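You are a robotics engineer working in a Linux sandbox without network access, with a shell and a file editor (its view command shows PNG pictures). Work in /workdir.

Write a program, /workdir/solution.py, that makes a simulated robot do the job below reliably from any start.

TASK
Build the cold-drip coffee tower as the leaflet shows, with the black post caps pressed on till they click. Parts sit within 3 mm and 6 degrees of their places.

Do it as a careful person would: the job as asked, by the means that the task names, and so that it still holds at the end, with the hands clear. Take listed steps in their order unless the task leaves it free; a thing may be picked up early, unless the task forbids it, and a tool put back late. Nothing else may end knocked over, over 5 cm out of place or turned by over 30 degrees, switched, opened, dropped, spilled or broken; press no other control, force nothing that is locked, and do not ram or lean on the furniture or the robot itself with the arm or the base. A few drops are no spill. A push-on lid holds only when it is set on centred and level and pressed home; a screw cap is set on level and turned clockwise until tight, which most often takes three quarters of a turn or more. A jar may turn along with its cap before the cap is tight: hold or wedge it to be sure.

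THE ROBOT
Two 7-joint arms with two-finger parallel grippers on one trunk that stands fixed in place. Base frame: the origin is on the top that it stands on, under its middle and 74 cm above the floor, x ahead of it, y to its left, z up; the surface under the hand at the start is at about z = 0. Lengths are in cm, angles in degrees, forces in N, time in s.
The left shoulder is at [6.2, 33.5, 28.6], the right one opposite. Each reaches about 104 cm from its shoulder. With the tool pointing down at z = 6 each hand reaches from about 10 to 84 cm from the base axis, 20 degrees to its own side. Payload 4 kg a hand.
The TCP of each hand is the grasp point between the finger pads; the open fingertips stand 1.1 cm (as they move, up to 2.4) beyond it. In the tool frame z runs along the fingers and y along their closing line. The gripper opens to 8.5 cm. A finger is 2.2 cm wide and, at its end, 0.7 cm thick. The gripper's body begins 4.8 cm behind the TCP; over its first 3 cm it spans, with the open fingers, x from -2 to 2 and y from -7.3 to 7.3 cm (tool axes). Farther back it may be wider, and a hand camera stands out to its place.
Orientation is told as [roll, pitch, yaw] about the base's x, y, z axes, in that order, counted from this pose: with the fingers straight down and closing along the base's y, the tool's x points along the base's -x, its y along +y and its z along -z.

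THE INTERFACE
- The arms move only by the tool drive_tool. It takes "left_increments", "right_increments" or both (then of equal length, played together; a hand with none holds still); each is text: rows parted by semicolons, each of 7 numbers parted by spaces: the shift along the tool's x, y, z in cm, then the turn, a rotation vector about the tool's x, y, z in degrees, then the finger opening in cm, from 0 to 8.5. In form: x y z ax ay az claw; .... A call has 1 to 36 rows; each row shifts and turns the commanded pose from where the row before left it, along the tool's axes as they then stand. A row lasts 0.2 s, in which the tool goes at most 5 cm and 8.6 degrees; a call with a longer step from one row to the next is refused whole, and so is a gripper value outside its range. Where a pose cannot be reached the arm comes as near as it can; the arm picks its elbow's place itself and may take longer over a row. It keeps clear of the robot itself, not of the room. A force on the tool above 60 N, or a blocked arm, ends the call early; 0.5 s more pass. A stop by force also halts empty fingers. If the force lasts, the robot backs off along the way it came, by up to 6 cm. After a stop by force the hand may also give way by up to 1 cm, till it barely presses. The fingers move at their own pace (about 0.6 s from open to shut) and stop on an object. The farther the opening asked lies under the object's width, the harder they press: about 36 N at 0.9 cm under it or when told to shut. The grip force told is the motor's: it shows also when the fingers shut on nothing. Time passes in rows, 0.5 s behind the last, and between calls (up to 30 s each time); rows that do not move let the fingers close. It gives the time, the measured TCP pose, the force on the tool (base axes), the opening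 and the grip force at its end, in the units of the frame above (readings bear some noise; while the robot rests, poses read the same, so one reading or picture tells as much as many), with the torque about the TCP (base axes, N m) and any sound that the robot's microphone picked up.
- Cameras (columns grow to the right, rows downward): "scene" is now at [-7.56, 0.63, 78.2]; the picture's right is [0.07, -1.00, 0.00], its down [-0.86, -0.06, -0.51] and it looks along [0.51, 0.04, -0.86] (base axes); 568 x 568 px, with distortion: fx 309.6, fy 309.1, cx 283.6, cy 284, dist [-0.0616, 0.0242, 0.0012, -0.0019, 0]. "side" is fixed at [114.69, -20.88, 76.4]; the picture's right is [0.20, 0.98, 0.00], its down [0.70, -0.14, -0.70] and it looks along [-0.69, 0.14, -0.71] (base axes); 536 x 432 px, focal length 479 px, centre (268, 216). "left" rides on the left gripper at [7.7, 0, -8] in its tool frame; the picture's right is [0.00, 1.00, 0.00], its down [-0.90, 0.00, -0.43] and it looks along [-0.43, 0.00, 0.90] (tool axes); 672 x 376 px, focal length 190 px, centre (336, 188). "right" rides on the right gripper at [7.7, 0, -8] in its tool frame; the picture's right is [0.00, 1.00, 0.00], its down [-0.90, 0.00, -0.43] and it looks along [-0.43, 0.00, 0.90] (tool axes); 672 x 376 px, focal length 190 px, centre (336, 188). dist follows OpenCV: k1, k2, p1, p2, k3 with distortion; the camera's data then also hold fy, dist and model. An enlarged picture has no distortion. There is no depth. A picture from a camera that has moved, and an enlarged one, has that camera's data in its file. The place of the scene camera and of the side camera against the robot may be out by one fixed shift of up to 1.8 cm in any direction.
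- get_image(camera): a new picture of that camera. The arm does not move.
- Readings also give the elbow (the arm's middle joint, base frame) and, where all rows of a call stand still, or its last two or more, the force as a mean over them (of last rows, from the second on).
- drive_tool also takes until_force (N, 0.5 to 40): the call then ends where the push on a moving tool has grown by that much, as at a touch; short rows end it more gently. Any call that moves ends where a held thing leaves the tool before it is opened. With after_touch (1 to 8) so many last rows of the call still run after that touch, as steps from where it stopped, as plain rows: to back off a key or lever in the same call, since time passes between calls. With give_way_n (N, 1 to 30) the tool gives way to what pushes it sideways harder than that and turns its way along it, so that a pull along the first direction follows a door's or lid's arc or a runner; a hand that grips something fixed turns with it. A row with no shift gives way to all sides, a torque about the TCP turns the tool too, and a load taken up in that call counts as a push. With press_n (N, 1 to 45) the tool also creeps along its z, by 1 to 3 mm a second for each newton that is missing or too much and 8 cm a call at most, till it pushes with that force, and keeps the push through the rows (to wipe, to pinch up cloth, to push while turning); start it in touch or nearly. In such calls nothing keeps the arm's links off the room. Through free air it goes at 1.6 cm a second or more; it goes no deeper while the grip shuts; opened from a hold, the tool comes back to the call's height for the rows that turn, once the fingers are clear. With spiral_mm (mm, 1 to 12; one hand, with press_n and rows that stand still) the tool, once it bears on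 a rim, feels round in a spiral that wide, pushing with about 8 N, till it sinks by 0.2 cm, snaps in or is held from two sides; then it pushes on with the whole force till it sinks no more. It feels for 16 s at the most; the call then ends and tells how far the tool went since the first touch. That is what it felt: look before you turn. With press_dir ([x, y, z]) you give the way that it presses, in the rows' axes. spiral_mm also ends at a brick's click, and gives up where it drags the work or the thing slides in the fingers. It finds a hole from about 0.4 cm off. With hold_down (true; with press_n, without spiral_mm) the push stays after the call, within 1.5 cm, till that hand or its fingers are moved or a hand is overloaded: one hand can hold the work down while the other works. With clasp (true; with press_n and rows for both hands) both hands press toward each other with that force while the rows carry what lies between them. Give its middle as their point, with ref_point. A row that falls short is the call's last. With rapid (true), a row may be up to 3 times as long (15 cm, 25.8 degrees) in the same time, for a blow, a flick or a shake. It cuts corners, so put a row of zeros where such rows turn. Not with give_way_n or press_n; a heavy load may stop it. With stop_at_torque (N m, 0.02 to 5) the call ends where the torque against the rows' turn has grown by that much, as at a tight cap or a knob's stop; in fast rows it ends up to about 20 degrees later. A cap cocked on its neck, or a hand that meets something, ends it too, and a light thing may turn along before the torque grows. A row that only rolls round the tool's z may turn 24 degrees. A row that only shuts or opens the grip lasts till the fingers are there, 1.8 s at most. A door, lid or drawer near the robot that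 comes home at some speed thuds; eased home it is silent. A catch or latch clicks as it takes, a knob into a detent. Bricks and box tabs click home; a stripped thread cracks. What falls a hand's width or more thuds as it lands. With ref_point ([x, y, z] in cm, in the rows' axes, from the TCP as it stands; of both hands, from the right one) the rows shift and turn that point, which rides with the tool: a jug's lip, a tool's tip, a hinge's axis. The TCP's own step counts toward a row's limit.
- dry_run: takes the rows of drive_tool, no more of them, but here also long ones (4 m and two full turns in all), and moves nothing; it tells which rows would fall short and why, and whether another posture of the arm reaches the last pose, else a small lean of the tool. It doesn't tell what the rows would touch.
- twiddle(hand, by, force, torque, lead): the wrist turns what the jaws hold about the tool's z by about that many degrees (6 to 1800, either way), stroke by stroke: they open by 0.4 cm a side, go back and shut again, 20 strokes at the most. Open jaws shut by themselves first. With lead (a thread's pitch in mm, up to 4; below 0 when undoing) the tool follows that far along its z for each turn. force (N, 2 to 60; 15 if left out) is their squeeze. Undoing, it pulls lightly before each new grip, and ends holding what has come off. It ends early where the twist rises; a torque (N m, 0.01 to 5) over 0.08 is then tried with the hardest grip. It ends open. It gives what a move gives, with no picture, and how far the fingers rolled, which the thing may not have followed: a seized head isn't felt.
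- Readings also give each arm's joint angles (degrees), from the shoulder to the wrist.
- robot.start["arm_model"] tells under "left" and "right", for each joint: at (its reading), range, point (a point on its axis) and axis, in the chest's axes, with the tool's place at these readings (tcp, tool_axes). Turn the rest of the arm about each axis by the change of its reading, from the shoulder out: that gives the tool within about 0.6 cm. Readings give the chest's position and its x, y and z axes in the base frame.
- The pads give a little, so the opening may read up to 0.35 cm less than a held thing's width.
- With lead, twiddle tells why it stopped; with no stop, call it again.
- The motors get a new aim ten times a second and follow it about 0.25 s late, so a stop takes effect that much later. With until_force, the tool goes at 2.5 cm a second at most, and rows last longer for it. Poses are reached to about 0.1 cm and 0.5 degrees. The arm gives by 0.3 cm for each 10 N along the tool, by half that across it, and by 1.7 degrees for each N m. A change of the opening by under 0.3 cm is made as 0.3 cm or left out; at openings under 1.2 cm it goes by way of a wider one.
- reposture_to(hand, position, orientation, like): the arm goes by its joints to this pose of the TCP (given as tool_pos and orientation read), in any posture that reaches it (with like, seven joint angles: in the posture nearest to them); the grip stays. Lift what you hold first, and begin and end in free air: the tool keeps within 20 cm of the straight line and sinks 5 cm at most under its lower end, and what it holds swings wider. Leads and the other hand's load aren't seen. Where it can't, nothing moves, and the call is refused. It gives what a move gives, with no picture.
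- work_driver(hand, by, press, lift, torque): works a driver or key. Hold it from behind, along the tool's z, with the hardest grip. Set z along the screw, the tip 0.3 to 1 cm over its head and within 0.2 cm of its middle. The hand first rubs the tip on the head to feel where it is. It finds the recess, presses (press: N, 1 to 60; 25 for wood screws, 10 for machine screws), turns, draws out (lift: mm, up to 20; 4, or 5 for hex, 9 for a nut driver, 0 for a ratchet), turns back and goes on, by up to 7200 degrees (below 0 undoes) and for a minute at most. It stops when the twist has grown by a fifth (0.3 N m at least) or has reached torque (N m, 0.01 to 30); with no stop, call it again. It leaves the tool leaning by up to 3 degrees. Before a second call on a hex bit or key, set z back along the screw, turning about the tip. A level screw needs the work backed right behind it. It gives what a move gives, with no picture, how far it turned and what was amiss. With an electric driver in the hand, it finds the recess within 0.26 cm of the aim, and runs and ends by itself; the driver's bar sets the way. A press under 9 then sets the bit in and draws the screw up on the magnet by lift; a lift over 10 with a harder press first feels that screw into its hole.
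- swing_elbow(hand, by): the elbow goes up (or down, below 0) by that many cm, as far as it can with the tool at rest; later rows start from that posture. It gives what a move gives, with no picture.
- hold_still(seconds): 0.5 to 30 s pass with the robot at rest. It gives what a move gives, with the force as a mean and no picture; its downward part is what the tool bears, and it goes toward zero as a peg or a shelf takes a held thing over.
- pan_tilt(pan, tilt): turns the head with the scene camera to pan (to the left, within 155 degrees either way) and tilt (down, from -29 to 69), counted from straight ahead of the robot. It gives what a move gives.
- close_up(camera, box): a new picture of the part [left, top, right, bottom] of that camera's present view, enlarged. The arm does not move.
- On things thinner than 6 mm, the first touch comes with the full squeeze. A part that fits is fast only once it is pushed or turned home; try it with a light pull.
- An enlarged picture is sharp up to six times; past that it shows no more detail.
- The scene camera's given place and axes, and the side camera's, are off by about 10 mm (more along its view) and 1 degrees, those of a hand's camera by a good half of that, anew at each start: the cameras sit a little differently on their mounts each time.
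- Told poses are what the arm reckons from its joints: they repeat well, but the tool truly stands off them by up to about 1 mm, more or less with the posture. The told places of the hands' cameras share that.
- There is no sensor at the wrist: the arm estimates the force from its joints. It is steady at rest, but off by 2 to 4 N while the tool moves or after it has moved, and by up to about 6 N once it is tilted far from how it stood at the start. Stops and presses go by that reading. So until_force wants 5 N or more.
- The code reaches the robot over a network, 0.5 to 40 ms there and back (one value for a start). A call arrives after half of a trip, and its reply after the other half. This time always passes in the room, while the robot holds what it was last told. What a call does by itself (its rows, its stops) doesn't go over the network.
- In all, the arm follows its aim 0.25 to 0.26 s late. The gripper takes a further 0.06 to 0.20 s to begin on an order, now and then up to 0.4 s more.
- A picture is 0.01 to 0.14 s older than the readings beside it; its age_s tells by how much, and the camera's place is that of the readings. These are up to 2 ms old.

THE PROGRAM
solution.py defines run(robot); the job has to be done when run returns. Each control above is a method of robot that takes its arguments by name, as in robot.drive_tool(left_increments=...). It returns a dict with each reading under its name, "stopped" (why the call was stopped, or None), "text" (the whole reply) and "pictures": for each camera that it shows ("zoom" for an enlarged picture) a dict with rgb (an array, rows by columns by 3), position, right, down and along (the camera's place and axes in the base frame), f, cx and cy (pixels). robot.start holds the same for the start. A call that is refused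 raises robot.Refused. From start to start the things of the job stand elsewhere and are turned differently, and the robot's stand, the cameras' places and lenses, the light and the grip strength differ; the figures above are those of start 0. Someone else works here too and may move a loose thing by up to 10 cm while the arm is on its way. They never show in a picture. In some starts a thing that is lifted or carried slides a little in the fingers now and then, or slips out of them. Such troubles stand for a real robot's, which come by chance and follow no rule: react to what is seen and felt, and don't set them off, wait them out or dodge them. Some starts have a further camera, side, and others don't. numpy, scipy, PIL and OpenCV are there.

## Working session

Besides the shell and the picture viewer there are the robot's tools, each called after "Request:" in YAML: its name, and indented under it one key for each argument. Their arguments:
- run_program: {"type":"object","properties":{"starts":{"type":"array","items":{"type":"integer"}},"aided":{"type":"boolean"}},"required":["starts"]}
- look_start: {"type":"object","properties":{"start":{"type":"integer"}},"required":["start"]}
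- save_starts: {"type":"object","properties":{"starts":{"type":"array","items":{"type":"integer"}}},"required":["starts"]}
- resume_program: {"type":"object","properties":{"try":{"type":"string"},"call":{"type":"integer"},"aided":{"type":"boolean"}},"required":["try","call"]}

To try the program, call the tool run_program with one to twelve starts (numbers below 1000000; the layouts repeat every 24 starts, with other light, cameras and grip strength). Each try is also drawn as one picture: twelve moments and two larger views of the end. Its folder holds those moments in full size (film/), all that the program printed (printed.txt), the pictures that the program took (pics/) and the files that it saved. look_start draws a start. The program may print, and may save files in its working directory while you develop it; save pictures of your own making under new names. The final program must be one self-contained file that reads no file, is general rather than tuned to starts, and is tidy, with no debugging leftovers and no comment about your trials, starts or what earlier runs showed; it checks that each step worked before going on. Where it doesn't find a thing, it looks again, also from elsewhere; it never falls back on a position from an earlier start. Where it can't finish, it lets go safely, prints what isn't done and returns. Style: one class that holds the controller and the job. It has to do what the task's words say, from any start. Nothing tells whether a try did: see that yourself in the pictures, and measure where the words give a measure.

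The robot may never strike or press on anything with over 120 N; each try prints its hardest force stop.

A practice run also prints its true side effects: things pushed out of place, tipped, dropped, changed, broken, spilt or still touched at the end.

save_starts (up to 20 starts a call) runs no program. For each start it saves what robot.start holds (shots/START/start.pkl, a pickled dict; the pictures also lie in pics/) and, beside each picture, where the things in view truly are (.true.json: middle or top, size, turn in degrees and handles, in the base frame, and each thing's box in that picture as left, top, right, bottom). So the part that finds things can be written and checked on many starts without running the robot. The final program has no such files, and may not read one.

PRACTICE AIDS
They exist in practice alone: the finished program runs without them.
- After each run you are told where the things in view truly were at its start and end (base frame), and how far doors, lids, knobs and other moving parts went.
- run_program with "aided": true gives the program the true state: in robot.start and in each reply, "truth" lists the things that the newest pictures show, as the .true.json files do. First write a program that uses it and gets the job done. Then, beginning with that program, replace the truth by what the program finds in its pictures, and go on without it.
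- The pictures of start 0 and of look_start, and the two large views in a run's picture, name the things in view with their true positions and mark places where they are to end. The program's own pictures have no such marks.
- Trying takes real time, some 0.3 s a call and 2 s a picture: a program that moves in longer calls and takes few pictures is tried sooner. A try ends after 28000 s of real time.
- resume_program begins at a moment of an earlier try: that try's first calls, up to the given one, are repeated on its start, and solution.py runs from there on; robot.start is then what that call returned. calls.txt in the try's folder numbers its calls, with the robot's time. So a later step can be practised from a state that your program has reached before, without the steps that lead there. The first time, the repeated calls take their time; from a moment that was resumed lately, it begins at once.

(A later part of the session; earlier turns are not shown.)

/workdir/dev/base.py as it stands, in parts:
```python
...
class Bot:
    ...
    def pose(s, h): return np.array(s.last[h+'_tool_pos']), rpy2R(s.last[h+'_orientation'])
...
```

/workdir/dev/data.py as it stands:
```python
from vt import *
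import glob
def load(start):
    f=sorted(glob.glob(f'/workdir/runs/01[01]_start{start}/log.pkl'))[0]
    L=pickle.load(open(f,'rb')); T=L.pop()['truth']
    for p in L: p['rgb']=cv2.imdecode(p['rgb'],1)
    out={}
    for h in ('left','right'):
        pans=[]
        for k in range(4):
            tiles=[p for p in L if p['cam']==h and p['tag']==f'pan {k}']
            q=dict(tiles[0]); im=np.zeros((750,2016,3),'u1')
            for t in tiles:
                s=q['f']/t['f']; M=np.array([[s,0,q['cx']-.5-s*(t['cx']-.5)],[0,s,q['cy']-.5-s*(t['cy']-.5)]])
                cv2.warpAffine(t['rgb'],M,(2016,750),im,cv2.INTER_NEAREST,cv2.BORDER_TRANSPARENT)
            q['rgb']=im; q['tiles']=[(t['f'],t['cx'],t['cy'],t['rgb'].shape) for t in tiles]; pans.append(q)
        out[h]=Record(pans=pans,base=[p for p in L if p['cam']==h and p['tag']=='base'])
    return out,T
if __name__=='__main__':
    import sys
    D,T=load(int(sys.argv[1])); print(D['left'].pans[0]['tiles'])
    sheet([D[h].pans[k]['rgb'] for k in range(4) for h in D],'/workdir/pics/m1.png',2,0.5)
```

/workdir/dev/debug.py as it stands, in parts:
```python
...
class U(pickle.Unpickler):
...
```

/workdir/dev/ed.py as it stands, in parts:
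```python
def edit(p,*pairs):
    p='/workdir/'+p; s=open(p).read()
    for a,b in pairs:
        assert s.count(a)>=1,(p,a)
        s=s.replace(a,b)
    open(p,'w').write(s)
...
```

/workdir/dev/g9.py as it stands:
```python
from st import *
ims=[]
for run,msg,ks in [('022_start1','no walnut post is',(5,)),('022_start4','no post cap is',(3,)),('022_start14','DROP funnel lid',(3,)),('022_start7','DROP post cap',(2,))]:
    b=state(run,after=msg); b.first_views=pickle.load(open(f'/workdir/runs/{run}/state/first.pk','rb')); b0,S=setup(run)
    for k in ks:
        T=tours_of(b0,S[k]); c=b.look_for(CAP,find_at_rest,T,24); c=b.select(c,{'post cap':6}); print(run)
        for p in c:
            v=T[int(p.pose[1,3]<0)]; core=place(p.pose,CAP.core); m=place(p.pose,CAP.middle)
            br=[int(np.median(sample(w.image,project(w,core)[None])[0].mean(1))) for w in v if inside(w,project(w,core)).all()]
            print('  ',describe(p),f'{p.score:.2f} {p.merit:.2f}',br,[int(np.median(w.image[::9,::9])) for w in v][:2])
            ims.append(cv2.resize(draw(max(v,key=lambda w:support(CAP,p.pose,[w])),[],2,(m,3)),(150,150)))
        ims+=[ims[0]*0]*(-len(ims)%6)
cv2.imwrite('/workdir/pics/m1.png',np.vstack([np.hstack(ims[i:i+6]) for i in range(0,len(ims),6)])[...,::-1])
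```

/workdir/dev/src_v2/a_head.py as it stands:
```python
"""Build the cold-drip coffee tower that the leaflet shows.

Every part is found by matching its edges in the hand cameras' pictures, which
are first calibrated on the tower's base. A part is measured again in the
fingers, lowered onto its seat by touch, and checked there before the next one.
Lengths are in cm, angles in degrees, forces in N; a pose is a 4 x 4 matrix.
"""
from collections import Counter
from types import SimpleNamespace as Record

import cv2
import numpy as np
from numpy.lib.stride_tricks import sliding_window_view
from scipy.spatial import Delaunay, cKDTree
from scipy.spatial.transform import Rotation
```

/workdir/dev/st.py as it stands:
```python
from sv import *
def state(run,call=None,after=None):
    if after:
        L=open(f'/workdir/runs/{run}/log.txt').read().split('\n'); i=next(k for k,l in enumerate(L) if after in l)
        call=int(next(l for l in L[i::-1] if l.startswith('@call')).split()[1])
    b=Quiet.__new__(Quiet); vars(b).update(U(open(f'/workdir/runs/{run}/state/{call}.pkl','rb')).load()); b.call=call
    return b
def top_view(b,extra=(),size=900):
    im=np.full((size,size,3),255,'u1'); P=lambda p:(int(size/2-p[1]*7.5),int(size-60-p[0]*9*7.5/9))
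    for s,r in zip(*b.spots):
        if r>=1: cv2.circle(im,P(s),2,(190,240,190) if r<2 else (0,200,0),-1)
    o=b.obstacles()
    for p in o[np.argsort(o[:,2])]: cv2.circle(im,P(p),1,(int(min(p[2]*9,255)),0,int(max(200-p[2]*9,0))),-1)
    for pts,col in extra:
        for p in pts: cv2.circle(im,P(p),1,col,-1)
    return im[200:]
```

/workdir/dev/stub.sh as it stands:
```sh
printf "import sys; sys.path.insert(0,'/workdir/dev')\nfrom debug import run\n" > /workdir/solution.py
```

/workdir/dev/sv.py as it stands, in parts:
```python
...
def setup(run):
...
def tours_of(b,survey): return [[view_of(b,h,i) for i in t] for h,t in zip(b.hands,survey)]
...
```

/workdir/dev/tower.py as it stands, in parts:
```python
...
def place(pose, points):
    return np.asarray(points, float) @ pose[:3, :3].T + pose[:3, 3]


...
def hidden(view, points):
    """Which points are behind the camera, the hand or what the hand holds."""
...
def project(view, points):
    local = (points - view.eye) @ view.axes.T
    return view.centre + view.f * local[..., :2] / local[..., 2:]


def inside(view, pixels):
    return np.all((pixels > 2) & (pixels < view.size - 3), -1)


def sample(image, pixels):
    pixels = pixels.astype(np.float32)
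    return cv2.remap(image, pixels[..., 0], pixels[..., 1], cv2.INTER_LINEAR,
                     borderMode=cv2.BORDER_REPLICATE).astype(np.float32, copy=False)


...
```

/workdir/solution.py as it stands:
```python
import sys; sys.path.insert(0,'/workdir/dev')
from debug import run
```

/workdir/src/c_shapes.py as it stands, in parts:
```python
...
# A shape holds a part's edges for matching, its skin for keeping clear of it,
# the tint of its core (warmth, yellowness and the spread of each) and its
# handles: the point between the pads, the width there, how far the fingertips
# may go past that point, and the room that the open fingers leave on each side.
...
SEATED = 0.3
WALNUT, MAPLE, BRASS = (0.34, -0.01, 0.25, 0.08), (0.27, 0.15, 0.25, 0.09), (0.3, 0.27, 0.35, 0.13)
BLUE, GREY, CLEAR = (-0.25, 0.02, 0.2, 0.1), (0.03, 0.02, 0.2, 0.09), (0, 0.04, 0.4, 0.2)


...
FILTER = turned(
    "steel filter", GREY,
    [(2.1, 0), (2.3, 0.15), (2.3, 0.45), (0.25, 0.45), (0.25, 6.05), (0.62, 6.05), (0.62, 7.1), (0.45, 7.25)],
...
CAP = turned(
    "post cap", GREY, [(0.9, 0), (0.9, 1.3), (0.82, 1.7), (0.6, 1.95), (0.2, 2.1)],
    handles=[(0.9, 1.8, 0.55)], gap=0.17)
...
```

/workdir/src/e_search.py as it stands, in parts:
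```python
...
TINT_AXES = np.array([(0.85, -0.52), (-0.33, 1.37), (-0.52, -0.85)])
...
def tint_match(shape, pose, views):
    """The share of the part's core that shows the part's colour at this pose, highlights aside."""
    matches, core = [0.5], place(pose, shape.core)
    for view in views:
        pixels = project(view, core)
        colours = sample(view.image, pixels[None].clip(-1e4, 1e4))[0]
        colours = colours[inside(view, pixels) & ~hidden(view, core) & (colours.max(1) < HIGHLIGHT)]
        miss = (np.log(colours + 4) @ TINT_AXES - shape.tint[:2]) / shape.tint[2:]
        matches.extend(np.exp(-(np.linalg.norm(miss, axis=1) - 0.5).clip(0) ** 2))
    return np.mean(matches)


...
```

```bash
cd /workdir; cat dev/ts.py; cat dev/g4.py; ls runs | tr '\n' ' '
```

```text
# offline stock-taking test
from debug import *
from data import load,V
from t4 import NAMES,cal
import sys
class Fake: pass
class Q(Debug):
    def log(self,*w): pass
for s in map(int,sys.argv[1:]):
    D,T=load(s); t=time.time()
    st=pickle.load(open(f'/workdir/shots/{s}/start.pkl','rb')); r=Fake(); r.start=st
    b=Q(r); tb=[x for x in T if 'base' in x['name']][0]
    b.base.pose=frame((*tb['centre'][:2],0),turn(Z*(tb['yaw']+90))); b.fixed=[b.base]
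    tours=[[V(p,cal[s,h]) for p in D[h].pans] for h in ('left','right')]
    b.take_stock(tours,14)
    out=[]
    for p in b.loose:
        e=min(np.linalg.norm(place(p.pose,p.shape.middle)-x['centre']) for x in T if NAMES.get(x['name']) is p.shape)
        if (e>0.5 and not p.shape.folds and not (p.shape is CAP and e<7)) or e>2.2 and p.shape is not CAP: out.append('BAD '+describe(p)+f' {p.score:.2f} e {e:.1f}')
        elif p.merit<0.45: out.append(f"{p.shape.name} {p.merit:.2f}")
    fake=[]
    for sh in SHAPES.values():
        if sh.handles:
            c=[p for p in b.cands if p.shape is sh and not any(same_thing(p,q) for q in b.loose)]
            m=max(c,key=lambda p:p.merit,default=None)
            if m and m.merit>0.3: fake.append(f"{sh.name} {m.merit:.2f}")
    out.append('FALSE: '+', '.join(fake))
    print(s,len(b.loose),f'{time.time()-t:.0f}s',' | '.join(out),flush=True)
from sv import *
import sys,collections
R=collections.defaultdict(list)
for run in ['018_start35','018_start31','018_start42','018_start26','018_start37','018_start39','018_start40','018_start38','017_start25','017_start28','017_start29','017_start32']:
    b,S=setup(run); st=sorted(glob.glob(f'/workdir/runs/{run}/state/*.pkl'),key=lambda f:int(os.path.basename(f)[:-4]))[1]
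    D=U(open(st,'rb')).load(); T=tours_of(b,S[0])
    for p in D['loose']+D['fixed']:
        v=T[int(p.pose[1,3]<0)]
        R[p.shape.name].append(tint_match(p.shape,p.pose,v))
        if p.shape in (WALNUT_POST,BRASS_POST) if False else p.shape.name in('walnut post','brass post'):
            o=BRASS_POST if p.shape is WALNUT_POST else WALNUT_POST
            R[p.shape.name+' as other'].append(tint_match(o,shifted(p.pose,Z*(1 if o is BRASS_POST else -1)),v))
for k,v in R.items(): print(f'{k:22s}',np.percentile(v,[0,10,50,90,100]).round(2))
003_start0 004_start7 005_start7 006_start7 007_start17 008_start0 008_start17 008_start22 008_start4 009_start17 010_start0 010_start1 010_start10 010_start11 010_start2 010_start3 010_start4 010_start5 010_start6 010_start7 010_start8 010_start9 012_start3 013_start17 013_start3 014_start3 015_start0 015_start2 015_start23 015_start6 016_start17 016_start2 016_start21 016_start9 017_start25 017_start28 017_start29 017_start31 017_start32 017_start34 017_start35 017_start36 018_start26 018_start31 018_start35 018_start37 018_start38 018_start39 018_start40 018_start42 019_start42 020_start42 021_start43 021_start44 021_start45 022_start1 022_start10 022_start12 022_start14 022_start18 022_start4 022_start7 
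```

```bash
cd /workdir/dev; cat > g10.py <<'E'
from sv import *
import sys
for run in sorted(os.listdir('/workdir/runs')):
    if run[:3] not in('017','018','022'): continue
    try:
        b,S=setup(run); st=sorted(glob.glob(f'/workdir/runs/{run}/state/*.pkl'),key=lambda f:int(os.path.basename(f)[:-4]))[1]
        D=U(open(st,'rb')).load(); T=tours_of(b,S[0])
    except Exception as e: print(run,'ERR',e); continue
    out=[]
    for p in D['loose']:
        if p.shape is CAP:
            V=T[int(p.pose[1,3]<0)]; core=place(p.pose,CAP.core)
            br=np.concatenate([sample(w.image,project(w,core)[None])[0].mean(1) for w in V if inside(w,project(w,core)).all() and not hidden(w,core).any()])
            out.append(np.percentile(br,[25,50,75]).astype(int).tolist())
    print(run,out,'median',[int(np.median(w.image[::9,::9])) for w in T[0]+T[1]][::2],'p90',int(np.percentile(T[0][1].image[::9,::9],90)),flush=True)
E
timeout 560 python3 g10.py
```

```text
017_start25 [[32, 40, 51], [33, 39, 49], [34, 41, 48]] median [101, 139, 110, 139] p90 200
017_start28 [[31, 37, 47], [31, 37, 45], [33, 40, 46]] median [88, 125, 102, 132] p90 194
017_start29 [[22, 26, 32], [21, 26, 34], [24, 29, 33]] median [78, 106, 78, 103] p90 167
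017_start31 ERR list index out of range
017_start32 [[30, 35, 44], [31, 37, 46], [31, 37, 43]] median [84, 117, 94, 116] p90 171
017_start34 [[32, 39, 47], [34, 40, 46], [31, 38, 43]] median [81, 119, 105, 130] p90 176
017_start35 ERR list index out of range
017_start36 [[35, 42, 51], [34, 40, 51], [35, 42, 53]] median [99, 143, 110, 134] p90 217
018_start26 [[31, 36, 44], [30, 36, 44], [30, 36, 45]] median [86, 120, 96, 119] p90 175
018_start31 [[28, 33, 41], [27, 32, 40], [30, 35, 43]] median [86, 123, 82, 112] p90 177
018_start35 [[25, 31, 37], [28, 33, 37], [26, 31, 37]] median [79, 110, 87, 127] p90 170
018_start37 [[27, 33, 44], [28, 33, 43], [30, 33, 40]] median [88, 126, 93, 124] p90 189
018_start38 [[30, 37, 48], [31, 38, 46], [33, 39, 45]] median [95, 127, 107, 141] p90 197
018_start39 [[24, 30, 37], [25, 30, 37], [27, 32, 36]] median [80, 113, 89, 120] p90 171
018_start40 [[26, 32, 38], [25, 30, 37], [24, 29, 40]] median [81, 114, 94, 129] p90 174
018_start42 [[32, 39, 47], [34, 40, 47], [33, 38, 48]] median [91, 118, 106, 143] p90 181
022_start1 [[24, 30, 38], [26, 31, 37], [27, 33, 38]] median [94, 136, 89, 127] p90 199
022_start10 [[39, 45, 53], [41, 49, 57], [39, 46, 52]] median [100, 136, 118, 159] p90 199
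022_start12 [[30, 35, 45], [29, 35, 45], [30, 34, 44]] median [91, 126, 94, 117] p90 190
022_start14 [[28, 34, 44], [29, 35, 42], [31, 36, 43]] median [92, 136, 98, 137] p90 192
022_start18 [[29, 35, 40], [26, 33, 42], [28, 33, 41]] median [86, 119, 95, 134] p90 182
022_start4 [[31, 38, 47], [32, 37, 47], [35, 41, 47]] median [83, 117, 102, 140] p90 174
022_start7 [[35, 42, 56], [36, 43, 51], [40, 44, 54]] median [90, 126, 105, 139] p90 195
```

```bash
cd /workdir/dev; python3 - <<'E'
from ed import *
edit('src/c_shapes.py',
('''WALNUT, MAPLE, BRASS = (0.34, -0.01, 0.25, 0.08), (0.27, 0.15, 0.25, 0.09), (0.3, 0.27, 0.35, 0.13)
BLUE, GREY, CLEAR = (-0.25, 0.02, 0.2, 0.1), (0.03, 0.02, 0.2, 0.09), (0, 0.04, 0.4, 0.2)
''','''Tint = namedtuple("Tint", "hue spread brightest", defaults=[255])
WALNUT = Tint((0.34, -0.01), (0.25, 0.08))
MAPLE = Tint((0.27, 0.15), (0.25, 0.09))
BRASS = Tint((0.3, 0.27), (0.35, 0.13))
BLUE = Tint((-0.25, 0.02), (0.2, 0.1))
STEEL = Tint((0.03, 0.02), (0.2, 0.09))
BLACK = Tint((0.03, 0.02), (0.2, 0.09), 52)
CLEAR = Tint((0, 0.04), (0.4, 0.2))
'''),
('"steel filter", GREY','"steel filter", STEEL'),('"post cap", GREY','"post cap", BLACK'),
('# the tint of its core (warmth, yellowness and the spread of each) and its\n','# the tint of its core (a hue is told by its warmth and its yellowness) and its\n'))
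edit('src/a_head.py',('from collections import Counter','from collections import Counter, namedtuple'))
edit('src/e_search.py',('''        miss = (np.log(colours + 4) @ TINT_AXES - shape.tint[:2]) / shape.tint[2:]
''','''        miss = np.c_[(np.log(colours + 4) @ TINT_AXES - shape.tint.hue) / shape.tint.spread,
                     (colours.mean(1) / shape.tint.brightest - 1).clip(0) * 3]
'''))
E
python3 build.py; timeout 560 python3 g9.py; grep -h -A1 "relocate" ../runs/022_start7/log.txt | head -0; ls ../runs/022_start7/dbg | grep -i cap | head -20
```

```text
022_start1
   post cap [ 45.12 -29.09   2.25] tilt 0.8 0.72 0.72 [30, 33, 43, 20] [103, 122]
   post cap [ 39.63 -26.59   2.25] tilt 1.7 0.71 0.71 [29, 28, 42, 24] [103, 122]
   post cap [ 44.66 -23.86   2.23] tilt 2.7 0.60 0.60 [36, 21, 41, 28] [103, 122]
   post cap [59.56 28.33  3.22] tilt 4.8 0.33 0.32 [31, 48] [105, 109]
   post cap [  5.55 -10.43   3.21] tilt 10.5 0.28 0.28 [166, 92, 204, 184] [103, 122]
   post cap [ 56.07 -29.56   3.16] tilt 4.9 0.28 0.28 [55, 64, 64] [103, 122]
022_start4
   post cap [ 35.86 -27.52   2.23] tilt 1.4 0.72 0.72 [35, 37, 40, 33] [101, 110]
   post cap [ 45.02 -29.02   2.24] tilt 0.5 0.69 0.69 [32, 44, 45, 32] [101, 110]
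   post cap [64.27  1.37  0.66] tilt 96.8 0.50 0.45 [39, 36] [84, 95]
   post cap [ 47.42 -19.51   0.84] tilt 91.8 0.44 0.40 [42, 33, 43, 40] [101, 110]
   post cap [15.13 20.5   1.06] tilt 8.1 0.27 0.25 [32, 174] [84, 95]
   post cap [27.74 -6.52  2.11] tilt 91.8 0.28 0.17 [52, 57, 54] [101, 110]
022_start14
   post cap [ 38.53 -26.83   2.2 ] tilt 1.9 0.74 0.74 [37, 30, 39, 30] [96, 108]
   post cap [ 43.83 -23.9    2.2 ] tilt 0.3 0.73 0.73 [36, 32, 43, 32] [96, 108]
   post cap [ 44.23 -28.87   2.21] tilt 1.6 0.71 0.71 [32, 33, 44, 30] [96, 108]
   post cap [ 37.36 -32.98   0.62] tilt 150.1 0.27 0.11 [71, 92, 88, 79] [96, 108]
022_start7
   post cap [ 37.36 -23.87   2.23] tilt 1.8 0.66 0.66 [44, 30, 40, 44] [101, 107]
   post cap [ 34.39 -21.62   2.23] tilt 1.4 0.65 0.65 [44, 35, 42, 45] [101, 107]
   post cap [ 40.79 -27.02   2.02] tilt 93.2 0.55 0.50 [36, 35, 46, 46] [101, 107]
   post cap [ 32.68 -27.54   0.67] tilt 152.2 0.30 0.27 [77, 45, 74, 92] [101, 107]
   post cap [57.81 12.17  1.83] tilt 147.2 0.27 0.14 [41, 49, 86, 39] [91, 97]
127_near_postcap.jpg
128_near_postcap.jpg
129_confirm_postcap.jpg
130_confirm_postcap.jpg
131_held_postcap.jpg
132_near_postcap.jpg
133_near_postcap.jpg
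134_confirm_postcap.jpg
135_confirm_postcap.jpg
136_held_postcap.jpg
137_held_postcap.jpg
138_near_postcap.jpg
139_near_postcap.jpg
140_confirm_postcap.jpg
141_confirm_postcap.jpg
142_held_postcap.jpg
145_held_postcap.jpg
146_held_postcap.jpg
147_check_postcap.jpg
148_check_postcap.jpg
```

```bash
cd /workdir/dev; cat g6.py; timeout 560 python3 g6.py
```

```text
from st import *
ims=[]
for run,msg in [('022_start1','no walnut post is'),('022_start18','no walnut post is'),('022_start4','no post cap is')]:
    b=state(run,after=msg); step=b.next_step(); part=[p for p in b.loose if p.shape is step.shape][0]
    b0,S=setup(run); k={'022_start4':4}.get(run,1); t=time.time()
    b.spots=bare_spots(sum(tours_of(b0,S[k]),[]),[p.pose[:3,3] for p in b.fixed+b.loose]+[h.shoulder for h in b.hands])
    obs=b.obstacles(but=part); t=time.time(); rests=list(b.free_rests(part)); print(run,len(rests),'rests',f'{time.time()-t:.0f}s',len(grips(part.shape)),'grips')
    t=time.time(); plan=b.plan_shift(part); print('  shift',plan and (plan.hand.name,round(plan.cost,1),describe(Record(shape=part.shape,pose=plan.target))),f'{time.time()-t:.0f}s')
    t=time.time(); plan2=b.choose([part],b.hands,seat_of(step)); print('  direct',plan2 and round(plan2.cost,1),f'{time.time()-t:.0f}s')
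    for h in b.hands:
        t=time.time(); d=plan_drag(h,part,obs,*b.spots); print('  drag',h.name,d and (round(d.cost,1),d.way.round(1),round(angle_between(d.tool[:3,2],-Z))),f'{time.time()-t:.0f}s')
    ims.append(top_view(b,[(place(part.pose,part.shape.skin),(0,160,255))]+[(place(r,part.shape.skin[::9]),(90,90,90)) for r in rests]+([(place(plan.target,part.shape.skin),(255,0,255))] if plan else [])))
cv2.imwrite('/workdir/pics/m1.png',cv2.resize(np.hstack(ims),None,fx=.55,fy=.55,interpolation=cv2.INTER_AREA))
022_start1 37 rests 0s 616 grips
  shift ('right', np.float64(15.6), 'walnut post [42.5   8.    2.19] tilt 90.0') 3s
  direct None 2s
  drag left (np.float64(16.0), array([-3.7,  1.6,  0. ]), 25) 0s
  drag right (np.float64(15.4), array([-3.7,  1.6,  0. ]), 0) 0s
022_start18 37 rests 0s 616 grips
  shift ('left', np.float64(15.7), 'walnut post [61.   -6.5   2.19] tilt 90.0') 2s
  direct 27.0 1s
  drag left (np.float64(5.3), array([ 3.2, -2.4,  0. ]), 0) 0s
  drag right (np.float64(5.8), array([ 3.2, -2.4,  0. ]), 25) 0s
022_start4 52 rests 0s 252 grips
  shift ('right', np.float64(21.5), 'post cap [44.  19.   2.1] tilt 90.0') 1s
  direct None 0s
  drag left (np.float64(3.1), array([ 0.4, -4. ,  0. ]), 0) 0s
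  drag right (np.float64(3.2), array([ 0.4, -4. ,  0. ]), 0) 0s
```

```bash
cd /workdir; echo '{"rows":28,"most":1,"carafe":0.35,"walnut post":0.35,"walnut shelf":0.15,"brewing cup":0.3,"steel filter":0.3,"brass post":0.25,"maple shelf":0.15,"post cap":0.35,"brass dripper":0.45,"water funnel":0.45,"funnel lid":0.45}' > dev/drops.json; sh dev/stub.sh
```

```text
(no output)
```

Request:
run_program:
  starts: [1,18,4,3,5,8,11]
  aided: true

```text
start 1: the program ran to its end; ended at 950 s after 773 calls; force stops 0; side effects: none; picture: runs/023_start1/film.png
truly, at the start (base frame, cm): coffee tower base middle [45.6, -7.8, 1.3], turned 105.0 degrees; walnut post middle [44.5, -46.0, 7.8], turned 90.0 degrees; brass post middle [38.0, -43.3, 6.6], turned 90.0 degrees; walnut post middle [44.5, -40.5, 7.8], turned 90.0 degrees; brass post middle [38.0, -37.8, 6.6], turned 90.0 degrees; walnut post middle [44.5, -35.0, 7.8], turned 90.0 degrees; brass post middle [38.0, -32.3, 6.6], turned 90.0 degrees; walnut shelf middle [56.8, -40.9, 2.5], turned 90.0 degrees; maple shelf middle [54.2, -30.5, 2.5], turned 150.0 degrees; coffee carafe middle [52.8, 18.8, 5.2], turned 111.0 degrees; brewing cup middle [47.5, 27.7, 5.0], turned 95.0 degrees; steel filter middle [35.5, 17.0, 4.8], turned 175.0 degrees; brass dripper middle [54.1, 28.5, 3.2], turned -173.0 degrees; water funnel middle [64.4, 36.1, 5.6], turned 118.0 degrees; funnel lid middle [65.1, 4.1, 1.6], turned 140.0 degrees; post cap middle [45.0, -29.0, 2.3], turned 0.0 degrees
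truly, at the end (base frame, cm): coffee tower base middle [45.6, -7.8, 1.3], turned 105.0 degrees; walnut post middle [39.3, -9.4, 7.5], turned -170.0 degrees; brass post middle [47.4, -1.4, 18.7], turned -159.0 degrees; walnut post middle [50.3, -12.5, 7.5], turned 165.0 degrees; brass post middle [39.3, -9.4, 18.7], turned -165.0 degrees; walnut post middle [47.4, -1.4, 7.5], turned 135.0 degrees; brass post middle [50.4, -12.5, 18.7], turned 104.0 degrees; walnut shelf middle [44.0, -8.2, 12.2], turned 105.0 degrees; maple shelf middle [46.9, -8.9, 23.2], turned -135.0 degrees; coffee carafe middle [45.6, -7.7, 6.2], turned 96.0 degrees; brewing cup middle [45.7, -7.9, 14.9], turned 51.0 degrees; steel filter middle [45.8, -7.9, 16.7], turned 115.0 degrees; brass dripper middle [45.8, -7.7, 23.3], turned 158.0 degrees; water funnel middle [45.8, -7.7, 28.4], turned 73.0 degrees; funnel lid middle [45.8, -7.6, 33.6], turned 117.0 degrees; post cap middle [47.4, -1.4, 24.8], turned 16.0 degrees
Setback at the walnut post: practice drop
Setback at the steel filter: practice drop
The tower is built.
built 17 real 1407 s

start 18: the program ran to its end; ended at 2286 s after 1946 calls; force stops 0; side effects: none; picture: runs/023_start18/film.png
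truly, at the start (base frame, cm): coffee tower base middle [43.1, -1.4, 1.3], turned 80.0 degrees; walnut post middle [45.6, -46.0, 7.8], turned 97.0 degrees; brass post middle [38.8, -44.2, 6.6], turned 97.0 degrees; walnut post middle [44.9, -40.6, 7.8], turned 97.0 degrees; brass post middle [38.1, -38.7, 6.6], turned 97.0 degrees; walnut post middle [44.1, -35.1, 7.8], turned 97.0 degrees; brass post middle [37.3, -33.3, 6.6], turned 97.0 degrees; walnut shelf middle [57.1, -39.4, 2.5], turned 97.0 degrees; maple shelf middle [53.2, -29.4, 2.5], turned 157.0 degrees; coffee carafe middle [37.0, 18.1, 5.2], turned -44.0 degrees; brewing cup middle [46.9, 28.0, 5.0], turned 96.0 degrees; steel filter middle [59.2, 8.7, 3.6], turned -13.0 degrees; brass dripper middle [56.1, 24.9, 3.2], turned 173.0 degrees; water funnel middle [43.2, 38.1, 5.6], turned 106.0 degrees; funnel lid middle [66.9, 23.9, 2.3], turned -9.0 degrees; post cap middle [43.9, -29.1, 2.3], turned 7.0 degrees
truly, at the end (base frame, cm): coffee tower base middle [43.1, -1.4, 1.3], turned 80.0 degrees; walnut post middle [36.6, -0.3, 7.5], turned -147.0 degrees; brass post middle [47.3, 3.6, 18.7], turned 161.0 degrees; walnut post middle [45.3, -7.7, 7.5], turned 163.0 degrees; brass post middle [36.6, -0.4, 18.7], turned -158.0 degrees; walnut post middle [47.3, 3.6, 7.5], turned 128.0 degrees; brass post middle [45.3, -7.7, 18.7], turned 128.0 degrees; walnut shelf middle [43.6, -3.0, 12.2], turned -160.0 degrees; maple shelf middle [43.6, -3.1, 23.2], turned -160.0 degrees; coffee carafe middle [43.1, -1.3, 6.2], turned -43.0 degrees; brewing cup middle [43.1, -1.5, 14.9], turned 65.0 degrees; steel filter middle [43.1, -1.4, 16.7], turned -98.0 degrees; brass dripper middle [43.0, -1.6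, 23.3], turned 157.0 degrees; water funnel middle [43.1, -1.6, 28.4], turned 50.0 degrees; funnel lid middle [46.5, 43.6, 1.6], turned -62.0 degrees; post cap middle [47.3, 3.6, 24.8], turned 68.0 degrees
Setback at the carafe: practice drop
Setback at the carafe: stopped in row 5 (right hand): the held thing left the tool; the commanded pose is now the measured one
Setback at the carafe: the carafe is not in the fingers
Setback at the walnut post: practice drop
Setback at the walnut shelf: the walnut shelf is not in the fingers
Setback at the steel filter: practice drop
Setback at the steel filter: the steel filter is not in the fingers
Setback at the post cap: practice drop
Setback at the brass dripper: the brass dripper is not in the fingers
Setback at the funnel lid: practice drop
Setback at the funnel lid: no funnel lid is in sight and reach
Setback at the funnel lid: the funnel lid does not go into its seat
Setback at the funnel lid: the funnel lid cannot be seated from this grip
Setback at the funnel lid: the left hand finds no free way
Setback at the funnel lid: the funnel lid does not go into its seat
Setback at the funnel lid: the funnel lid cannot be seated from this grip
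Setback at the funnel lid: the funnel lid cannot be seated from this grip
Setback at the funnel lid: the left hand finds no free way
Setback at the funnel lid: the funnel lid cannot be seated from this grip
Setback at the end: the left hand finds no free way
Not built in: funnel lid
built 16 real 4076 s

start 4: the program ran to its end; ended at 1292 s after 1079 calls; force stops 0; side effects: none; picture: runs/023_start4/film.png
truly, at the start (base frame, cm): coffee tower base middle [45.9, -8.0, 1.3], turned 114.0 degrees; walnut post middle [44.5, -46.0, 7.8], turned 90.0 degrees; brass post middle [38.0, -43.3, 6.6], turned 90.0 degrees; walnut post middle [44.5, -40.5, 7.8], turned 90.0 degrees; brass post middle [38.0, -37.8, 6.6], turned 90.0 degrees; walnut post middle [44.5, -35.0, 7.8], turned 90.0 degrees; brass post middle [38.0, -32.3, 6.6], turned 90.0 degrees; walnut shelf middle [56.8, -40.9, 2.5], turned 90.0 degrees; maple shelf middle [54.2, -30.5, 2.5], turned 150.0 degrees; coffee carafe middle [54.7, 16.5, 5.2], turned -88.0 degrees; brewing cup middle [47.0, 27.3, 5.0], turned 86.0 degrees; steel filter middle [39.4, 18.7, 4.8], turned 88.0 degrees; brass dripper middle [58.4, 26.0, 3.5], turned 86.0 degrees; water funnel middle [50.6, 37.0, 5.6], turned -101.0 degrees; funnel lid middle [66.4, 34.8, 2.5], turned -67.0 degrees; post cap middle [45.0, -29.0, 2.3], turned 0.0 degrees
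truly, at the end (base frame, cm): coffee tower base middle [45.9, -8.0, 1.3], turned 114.0 degrees; walnut post middle [46.6, -1.4, 7.5], turned -105.0 degrees; brass post middle [46.6, -1.4, 18.7], turned -165.0 degrees; walnut post middle [39.9, -10.7, 7.5], turned 170.0 degrees; brass post middle [39.9, -10.7, 18.7], turned -180.0 degrees; walnut post middle [51.2, -11.8, 7.5], turned 108.0 degrees; brass post middle [51.2, -11.8, 18.7], turned 120.0 degrees; walnut shelf middle [44.3, -8.6, 12.2], turned 114.0 degrees; maple shelf middle [47.2, -8.9, 23.2], turned -126.0 degrees; coffee carafe middle [45.8, -8.0, 6.2], turned -103.0 degrees; brewing cup middle [45.9, -7.9, 14.9], turned 31.0 degrees; steel filter middle [45.9, -8.1, 16.7], turned 58.0 degrees; brass dripper middle [45.9, -7.9, 23.3], turned 78.0 degrees; water funnel middle [45.9, -8.0, 28.4], turned -177.0 degrees; funnel lid middle [45.9, -8.0, 33.6], turned -103.0 degrees; post cap middle [39.9, -10.7, 24.8], turned 112.0 degrees
Setback at the walnut post: practice drop
Setback at the walnut post: no walnut post is in sight and reach
Setback at the walnut shelf: stopped in row 7 (right hand): the held thing left the tool; the commanded pose is now the measured one
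Setback at the walnut shelf: stopped in row 14 (right hand): the held thing left the tool; the commanded pose is now the measured one
Setback at the post cap: practice drop
Setback at the brass dripper: practice drop
The tower is built.
built 17 real 2852 s

start 3: the program ran to its end; ended at 1887 s after 1528 calls; force stops 0; side effects: none; picture: runs/023_start3/film.png
truly, at the start (base frame, cm): coffee tower base middle [43.7, -1.7, 1.3], turned 84.0 degrees; walnut post middle [45.1, -45.7, 7.8], turned 92.0 degrees; brass post middle [38.5, -43.3, 6.6], turned 92.0 degrees; walnut post middle [44.9, -40.2, 7.8], turned 92.0 degrees; brass post middle [38.3, -37.8, 6.6], turned 92.0 degrees; walnut post middle [44.7, -34.7, 7.8], turned 92.0 degrees; brass post middle [38.1, -32.3, 6.6], turned 92.0 degrees; walnut shelf middle [57.3, -40.2, 2.5], turned 92.0 degrees; maple shelf middle [54.2, -29.9, 2.5], turned 152.0 degrees; coffee carafe middle [52.5, 14.5, 5.2], turned 0.0 degrees; brewing cup middle [48.0, 25.7, 5.0], turned 89.0 degrees; steel filter middle [39.0, 28.0, 4.8], turned 144.0 degrees; brass dripper middle [37.3, 15.1, 3.2], turned -179.0 degrees; water funnel middle [51.1, 41.5, 4.4], turned -95.0 degrees; funnel lid middle [61.5, 17.8, 2.8], turned 77.0 degrees; post cap middle [45.0, -28.7, 2.3], turned 2.0 degrees
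truly, at the end (base frame, cm): coffee tower base middle [43.7, -1.7, 1.3], turned 84.0 degrees; walnut post middle [37.1, -0.9, 7.5], turned -158.0 degrees; brass post middle [46.4, -7.8, 18.7], turned 175.0 degrees; walnut post middle [46.3, -7.8, 7.5], turned -164.0 degrees; brass post middle [47.7, 3.6, 18.7], turned -163.0 degrees; walnut post middle [47.7, 3.6, 7.5], turned 137.0 degrees; brass post middle [37.2, -0.9, 18.7], turned 137.0 degrees; walnut shelf middle [42.0, -1.5, 12.2], turned 83.0 degrees; maple shelf middle [44.4, -3.2, 23.2], turned -156.0 degrees; coffee carafe middle [43.7, -1.7, 6.2], turned -30.0 degrees; brewing cup middle [43.7, -1.6, 14.9], turned 111.0 degrees; steel filter middle [43.7, -1.5, 16.7], turned -68.0 degrees; brass dripper middle [37.2, 11.4, 2.0], turned -104.0 degrees; water funnel middle [51.1, 41.5, 4.4], turned -95.0 degrees; funnel lid middle [61.6, 18.1, 2.8], turned 75.0 degrees; post cap middle [47.7, 3.6, 24.8], turned 2.0 degrees
Setback at the brewing cup: practice drop
Setback at the brewing cup: the brewing cup has gone from its place
Setback at the brewing cup: no brewing cup is in sight and reach
Setback at the steel filter: practice drop
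Setback at the brass post: practice drop
Setback at the brass dripper: practice drop
Setback at the brass dripper: no brass dripper is in sight and reach
Setback at the brass dripper: no brass dripper is in sight and reach
Setback at the brass dripper: no brass dripper is in sight and reach
Setback at the brass dripper: no brass dripper is in sight and reach
Setback at the brass dripper: no brass dripper is in sight and reach
Setback at the brass dripper: no brass dripper is in sight and reach
Setback at the brass dripper: no brass dripper is in sight and reach
Setback at the brass dripper: no brass dripper is in sight and reach
Setback at the brass dripper: no brass dripper is in sight and reach
Not built in: brass dripper, water funnel, funnel lid
built 14 real 4376 s

start 5: the program ran to its end; ended at 1939 s after 1639 calls; force stops 0; side effects: none; picture: runs/023_start5/film.png
truly, at the start (base frame, cm): coffee tower base middle [43.2, -7.3, 1.3], turned 88.0 degrees; walnut post middle [44.5, -46.0, 7.8], turned 90.0 degrees; brass post middle [38.0, -43.3, 6.6], turned 90.0 degrees; walnut post middle [44.5, -40.5, 7.8], turned 90.0 degrees; brass post middle [38.0, -37.8, 6.6], turned 90.0 degrees; walnut post middle [44.5, -35.0, 7.8], turned 90.0 degrees; brass post middle [38.0, -32.3, 6.6], turned 90.0 degrees; walnut shelf middle [56.8, -40.9, 2.5], turned 90.0 degrees; maple shelf middle [54.2, -30.5, 2.5], turned 150.0 degrees; coffee carafe middle [38.8, 9.4, 4.6], turned 89.0 degrees; brewing cup middle [47.0, 25.5, 5.0], turned 90.0 degrees; steel filter middle [54.1, 23.4, 4.8], turned 154.0 degrees; brass dripper middle [39.6, 17.7, 3.2], turned -10.0 degrees; water funnel middle [45.0, 44.0, 4.4], turned 23.0 degrees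; funnel lid middle [58.2, 36.7, 2.8], turned 67.0 degrees; post cap middle [45.0, -29.0, 2.3], turned 0.0 degrees
truly, at the end (base frame, cm): coffee tower base middle [43.2, -7.4, 1.3], turned 89.0 degrees; walnut post middle [46.5, -1.8, 7.5], turned -24.0 degrees; brass post middle [58.4, 0.7, 5.4], turned 147.0 degrees; walnut post middle [36.5, -7.3, 7.5], turned -165.0 degrees; brass post middle [49.8, -4.8, 3.2], turned -107.0 degrees; walnut post middle [46.3, -13.2, 7.5], turned 121.0 degrees; brass post middle [47.8, 5.0, 5.4], turned 83.0 degrees; walnut shelf middle [41.4, -7.4, 12.2], turned 90.0 degrees; maple shelf middle [50.7, -3.4, 6.3], turned 158.0 degrees; coffee carafe middle [43.1, -7.3, 6.2], turned 90.0 degrees; brewing cup middle [43.1, -7.5, 14.9], turned 54.0 degrees; steel filter middle [43.1, -7.4, 16.7], turned 113.0 degrees; brass dripper middle [39.6, 17.7, 3.2], turned -10.0 degrees; water funnel middle [45.0, 44.0, 4.4], turned 23.0 degrees; funnel lid middle [58.1, 36.7, 2.8], turned 67.0 degrees; post cap middle [44.1, -43.7, 2.3], turned 71.0 degrees
Setback at the walnut post: practice drop
Setback at the walnut post: no walnut post is in sight and reach
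Setback at the walnut post: the fingers met something at the walnut post
Setback at the walnut post: the walnut post has gone from its place
Setback at the brewing cup: practice drop
Setback at the brewing cup: the brewing cup has gone from its place
Setback at the brewing cup: the brewing cup has gone from its place
Setback at the brass post: practice drop
Setback at the brass post: the brass post has gone from its place
Setback at the post cap: practice drop
Setback at the post cap: the left hand falls short
Setback at the post cap: the maple shelf is not where it was
Setback at the post cap: the right hand finds no free way
Setback at the post cap: the maple shelf is not where it was
Setback at the post cap: the right hand finds no free way
Setback at the post cap: the maple shelf is not where it was
Setback at the post cap: the right hand finds no free way
Setback at the post cap: the maple shelf is not where it was
Setback at the post cap: the right hand finds no free way
Setback at the post cap: the maple shelf is not where it was
Setback at the end: the right hand finds no free way
Not built in: post cap, brass dripper, water funnel, funnel lid
built 13 real 4578 s

start 8: the program ran to its end; ended at 1479 s after 1198 calls; force stops 0; side effects: drip sieve on the floor; picture: runs/023_start8/film.png
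truly, at the start (base frame, cm): coffee tower base middle [44.3, 6.2, 1.3], turned 93.0 degrees; walnut post middle [44.4, -36.2, 7.8], turned 89.0 degrees; brass post middle [38.0, -33.4, 6.6], turned 89.0 degrees; walnut post middle [44.5, -30.7, 7.8], turned 89.0 degrees; brass post middle [38.1, -27.9, 6.6], turned 89.0 degrees; walnut post middle [44.6, -25.2, 7.8], turned 89.0 degrees; brass post middle [38.2, -22.4, 6.6], turned 89.0 degrees; walnut shelf middle [56.9, -31.4, 2.5], turned 89.0 degrees; maple shelf middle [54.4, -20.9, 2.5], turned 149.0 degrees; coffee carafe middle [36.6, 22.2, 5.2], turned -47.0 degrees; brewing cup middle [47.3, 35.0, 5.0], turned 87.0 degrees; steel filter middle [57.7, 21.9, 4.8], turned -139.0 degrees; brass dripper middle [54.9, 30.1, 3.2], turned -53.0 degrees; water funnel middle [56.2, 46.0, 5.6], turned 158.0 degrees; funnel lid middle [66.7, 41.1, 2.4], turned 31.0 degrees; post cap middle [45.2, -19.2, 2.3], turned -1.0 degrees
truly, at the end (base frame, cm): coffee tower base middle [44.3, 6.2, 1.3], turned 93.0 degrees; walnut post middle [47.3, 12.1, 7.5], turned -66.0 degrees; brass post middle [38.0, -33.4, 6.6], turned 89.0 degrees; walnut post middle [47.9, 0.7, 7.5], turned 148.0 degrees; brass post middle [38.1, -27.9, 6.6], turned 89.0 degrees; walnut post middle [37.7, 5.9, 7.5], turned 74.0 degrees; brass post middle [38.2, -22.4, 6.6], turned 89.0 degrees; walnut shelf middle [42.6, 6.1, 12.2], turned 93.0 degrees; maple shelf middle [54.1, -20.9, 2.5], turned 145.0 degrees; coffee carafe middle [44.4, 6.3, 6.2], turned -34.0 degrees; brewing cup middle [44.4, 6.2, 14.9], turned 57.0 degrees; steel filter middle [70.4, -23.5, -72.5], turned 150.0 degrees; brass dripper middle [54.9, 30.1, 3.2], turned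 -53.0 degrees; water funnel middle [56.2, 46.0, 5.6], turned 158.0 degrees; funnel lid middle [66.7, 41.1, 2.4], turned 31.0 degrees; post cap middle [27.7, -18.4, 0.9], turned 116.0 degrees
Setback at the carafe: the carafe is not in the fingers
Setback at the carafe: practice drop
Setback at the walnut post: practice drop
Setback at the walnut shelf: the walnut shelf is not in the fingers
Setback at the steel filter: practice drop
Setback at the steel filter: no steel filter is in sight and reach
Setback at the steel filter: no steel filter is in sight and reach
Setback at the steel filter: the steel filter has gone from its place
Setback at the steel filter: the steel filter has gone from its place
Setback at the steel filter: no steel filter is in sight and reach
Setback at the steel filter: no steel filter is in sight and reach
Setback at the steel filter: the steel filter has gone from its place
Setback at the steel filter: the right hand finds no free way
Setback at the steel filter: no steel filter is in sight and reach
Not built in: steel filter, brass post, brass post, brass post, maple shelf, post cap, post cap, post cap, brass dripper, water funnel, funnel lid
built 6 real 4062 s

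start 11: the program ran to its end; ended at 1048 s after 845 calls; force stops 0; side effects: none; picture: runs/023_start11/film.png
truly, at the start (base frame, cm): coffee tower base middle [46.3, -2.2, 1.3], turned 82.0 degrees; walnut post middle [44.5, -45.6, 7.8], turned 92.0 degrees; brass post middle [37.9, -43.1, 6.6], turned 92.0 degrees; walnut post middle [44.3, -40.1, 7.8], turned 92.0 degrees; brass post middle [37.8, -37.6, 6.6], turned 92.0 degrees; walnut post middle [44.2, -34.6, 7.8], turned 92.0 degrees; brass post middle [37.6, -32.2, 6.6], turned 92.0 degrees; walnut shelf middle [56.7, -40.2, 2.5], turned 92.0 degrees; maple shelf middle [53.7, -29.9, 2.5], turned 152.0 degrees; coffee carafe middle [38.7, 13.0, 5.2], turned -89.0 degrees; brewing cup middle [46.4, 26.2, 5.0], turned 93.0 degrees; steel filter middle [36.0, 28.7, 4.8], turned -66.0 degrees; brass dripper middle [50.1, 19.6, 3.2], turned 5.0 degrees; water funnel middle [36.7, 37.3, 5.6], turned -76.0 degrees; funnel lid middle [66.4, 19.8, 2.3], turned 3.0 degrees; post cap middle [44.5, -28.6, 2.3], turned 2.0 degrees
truly, at the end (base frame, cm): coffee tower base middle [46.3, -2.2, 1.3], turned 82.0 degrees; walnut post middle [39.7, -1.3, 7.5], turned -163.0 degrees; brass post middle [50.4, 3.0, 18.7], turned 178.0 degrees; walnut post middle [48.8, -8.3, 7.5], turned 177.0 degrees; brass post middle [39.8, -1.2, 18.7], turned -164.0 degrees; walnut post middle [50.3, 3.0, 7.5], turned 123.0 degrees; brass post middle [48.8, -8.3, 18.7], turned 122.0 degrees; walnut shelf middle [44.6, -2.0, 12.2], turned 82.0 degrees; maple shelf middle [47.0, -3.7, 23.2], turned -158.0 degrees; coffee carafe middle [46.1, -2.1, 6.2], turned -84.0 degrees; brewing cup middle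 [46.3, -2.2, 14.9], turned 63.0 degrees; steel filter middle [46.2, -2.1, 16.7], turned -95.0 degrees; brass dripper middle [46.4, -2.3, 23.3], turned 162.0 degrees; water funnel middle [46.4, -2.3, 28.4], turned -120.0 degrees; funnel lid middle [46.4, -2.2, 33.6], turned -33.0 degrees; post cap middle [39.8, -1.2, 24.8], turned 31.0 degrees
Setback at the post cap: practice drop
Setback at the brass dripper: practice drop
Setback at the funnel lid: practice drop
The tower is built.
built 17 real 2370 s
```

```bash
cd /workdir; n=$(grep -n "DROP post cap" runs/023_start5/log.txt | cut -d: -f1); sed -n "$((n-12)),$((n+48))p" runs/023_start5/log.txt | cut -c1-260
```

```text
   TRUE maple shelf | right [ 0.8 -1.5] 23.2 0 own [ 0.03 -0.05]
@call 1086 troubled False real 3571
post cap, right hand, t 1390.6 [59.6, 18.3, 8.4, 81.3, -2.8, 80.6, -23.4]
   relocate 0.73 tint 0.99 [-0.06  0.03  0.08]
   post cap [ 45.03 -29.03   2.31] tilt 0.9 cost 1.7 grip 0.0 pitch 0 lean 1
      settle [ 0.09 -0.04 -0.01] [ 0.1 -0.2  0.2]
      settle [-0.07 -0.04  0.03] [-0.2  0.  -0.2]
      settle [-0.01  0.07 -0.01] [-0.2  0.  -0.2]
   confirm 0.70 [-0.   -0.03 -0.02]
   confirm 0.66 [-0.01 -0.04 -0.02]
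   grip 1.78 21.4 [0.6, 1.0, 0.3] [-0.06 -0.02 -0.06]
   held 0.63 w 1.78 foot [0.   0.03 0.04] turn [-0. -0. -0.]
DROP post cap [ 43. -20.  30.] width 0.0
SETBACK practice drop 1416.3
@call 1103 troubled True real 3599
base [43.12 -7.45 -0.07] 0.25 old 0.24
stock 6 of 6 spots [76, 18, 0]
   S  post cap [ 45.6  -24.4    2.24] tilt 1.1 score 0.69 merit 0.69 rival 0.27
   S  post cap [ 29.5 -22.2   0.8] tilt 95.2 score 0.63 merit 0.57 rival 0.27
@call 1168 troubled False real 3770
shift to post cap [57.  18.5  2.1] tilt 90.0
post cap, left hand, t 1451.7 [-9.6, 11.1, 8.6, 80.6, -1.6, 88.5, 2.1]
   relocate 0.73 tint 0.89 [-0.14  0.18 -0.04]
   post cap [ 29.38 -22.05   0.87] tilt 89.2 cost 11.2 grip 7.2 pitch 90 lean 1
   confirm 0.73 [-0.01 -0.01 -0.02]
   confirm 0.71 [ 0.02 -0.04 -0.02]
   grip 1.71 22.0 [-0.4, -1.0, 2.0] [-0.05 -0.01 -0.01]
   held 0.66 w 1.71 foot [-0.01 -0.02 -0.  ] turn [0. 0. 0.]
   held 0.65 w 1.71 foot [ 0.05 -0.02  0.07] turn [-0. -0.  0.]
   set down post cap [56.95 18.46  2.05] tilt 90.3 [-0.4, -0.6, 2.5]
   relocate 0.73 tint 0.97 [-0.08 -0.02  0.09]
post cap, right hand, t 1516.4 [-2.6, 10.8, 17.5, 81.2, -3.4, 88.2, 3.9]
   relocate 0.74 tint 0.99 [-0.05 -0.01  0.11]
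   post cap [ 45.54 -24.39   2.35] tilt 0.8 cost 1.5 grip 0.0 pitch 0 lean 1
      settle [-0.05 -0.06 -0.04] [-0.1  0.   0.4]
      settle [ 0.07 -0.    0.04] [-0.1  0.  -0.1]
      settle [ 0.06 -0.02  0.03] [-0.1  0.  -0.1]
   confirm 0.73 [-0.    0.03 -0.02]
   confirm 0.65 [-0.01  0.02 -0.03]
   grip 1.78 21.6 [1.7, -0.2, -0.5] [-0.04  0.    0.03]
   held 0.61 w 1.78 foot [-0.03  0.02  0.04] turn [-0.  -0.1  0. ]
   bearer maple shelf [43.24 -7.43 23.32] tilt 0.5 0.75 moved [-0.    0.01  0.03]
   held 0.61 w 1.71 foot [-0.05  0.01 -0.03] turn [-0.  -0.2  0. ]
   held 0.63 w 1.71 foot [-0.01 -0.01  0.05] turn [-0.  -0.1  0. ]
      settle [-0.09  0.01 -0.05] [-0.1 -0.   0. ]
      settle [ 0.1   0.02 -0.01] [ 0.3 -0.3  0. ]
      settle [-0.05  0.05 -0.  ] [-0.1 -0.   0. ]
   touch at [-0.02 -0.01  0.05] [-1.0, -0.5, 2.1] lean 0
   SOUND heard: snap ['heard']
   pressing [46.73 -1.68 26.54] [-0.8, -2.5, 13.9]
   relocate 0.76 tint 0.95 [-0.08 -0.09  0.08]
   check [-0.04 -0.01 -0.01] tilt 1.0
   TRUE brass post | right [3.4 5.6] 18.7 0 own [3.44 5.59]
@call 1226 troubled False real 3897
post cap, right hand, t 1563.8 [27.3, 15.4, -7.5, 84.4, 2.3, 80.3, 22.0]
   relocate 0.78 tint 0.99 [0.   0.01 0.13]
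   post cap [ 39.55 -26.56   2.35] tilt 0.0 cost 2.0 grip 0.0 pitch 0 lean 0
      settle [ 0.02 -0.   -0.07] [ 0.4 -0.3  0. ]
      settle [0.   0.01 0.07] [-0.2  0.2  0. ]
   confirm 0.71 [-0.01  0.   -0.01]
   confirm 0.63 [-0.01 -0.01 -0.02]
```

```bash
cd /workdir; n=$(grep -n "DROP post cap" runs/023_start5/log.txt | cut -d: -f1); sed -n "$((n+49)),$((n+100))p" runs/023_start5/log.txt | grep -v settle | cut -c1-1100
```

```text
   grip 1.75 21.8 [1.1, -1.5, 0.1] [-0.04 -0.03  0.03]
   held 0.63 w 1.75 foot [-0.02 -0.    0.04] turn [-0.  -0.1  0. ]
   bearer maple shelf [43.26 -7.42 23.3 ] tilt 0.6 0.60 moved [ 0.02  0.01 -0.02]
   held 0.64 w 1.75 foot [-0.04 -0.01 -0.02] turn [-0.  -0.1  0. ]
   held 0.65 w 1.75 foot [-0.01 -0.    0.05] turn [-0.  -0.1  0. ]
   touch at [0.03 0.04 0.08] [0.6, -0.5, 1.0] lean 0
   SOUND heard: snap ['heard']
   pressing [36.78 -7.03 26.54] [-0.8, -0.6, 14.9]
   relocate 0.80 tint 0.93 [-0.08 -0.11  0.05]
   check [-0.01 -0.   -0.02] tilt 0.8
   TRUE brass post | right [-6.6  0.2] 18.7 0 own [-6.54  0.17]
@call 1258 troubled False real 3960
post cap, left hand, t 1601.8 [-12.7, 11.0, 4.6, 80.6, -0.9, 88.5, 0.9]
   relocate 0.74 tint 0.99 [-0.07 -0.11 -0.02]
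   post cap [56.81 18.34  2.12] tilt 90.3 cost 19.5 grip 9.5 pitch 75 lean 15
   confirm 0.74 [-0.01  0.02 -0.  ]
   confirm 0.69 [-0.04  0.01 -0.01]
   grip 1.71 22.3 [0.0, 0.1, 2.3] [-0.    0.08  0.06]
   held 0.39 w 1.71 foot [-0.03  0.06  0.  ] turn [-0.  -0.1  0.2]
   bearer maple shelf [43.02 -7.37 23.33] tilt 1.0 0.65 moved [-0.24  0.05  0.03]
   held 0.71 w 1.71 foot [0.05 0.12 0.14] turn [-0.  -0.1  0.1]
   held 0.71 w 1.71 foot [-0.04  0.04 -0.11] turn [ 0.  -0.1 -0. ]
   touch at [0.   0.02 0.03] [-1.5, 1.5, 2.5] lean 75
   SOUND heard: snap ['heard']
   pressing [ 44.7  -14.15  25.64] [-2.8, 2.4, 14.2]
short [ 41.3 -16.2  29.2] [  0.4 -74.6   0.1] t: 1646.5
left_tool_pos: [41.33, -16.06, 32.17]
left_orientation: [-0.9, -74.6, 31.2]
left_contact_force: [-3.3, 3.0, 1.7]
left_moment: [-0.29, 0.31, -0.52]
left_width: 3.88
left_grasp_force: 0.1
left_joint angles: [78.2, 57.7, -8.3, 52.8, 73.2, 107.5, 62.3]
left_elbow: [13.79, -1.69, 51.11]
left hand out of reach, approached as far as the arm can: row 3 (row 3: the arm would meet the other arm; short by 3.0 cm and 0.0 degrees)
right_tool_pos: [43.99, -43.86, 38.14]
right_orientation: [0.4, -0.1, 163.9]
right_contact_force: [0.5, 0.4, -1.0]
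right_moment: [0.12, -0.08, -0.06]
right_width: 3.81
right_grasp_force: 0.1
right_joint angles: [-4.8, 11.0, 14.1, 80.6, -2.3, 88.8, 2.6]
right_elbow: [14.1, -34.21, 69.91]
left joints allow a turn about the tool's z of: [110.0, -240.0]
chest position: [-0.01, -0.01, 28.58]
chest axes: [[1.0, 0.0, 0.0], [0.0, 1.0, 0.0], [0.0, 0.0, 1.0]]
head pan, tilt
```

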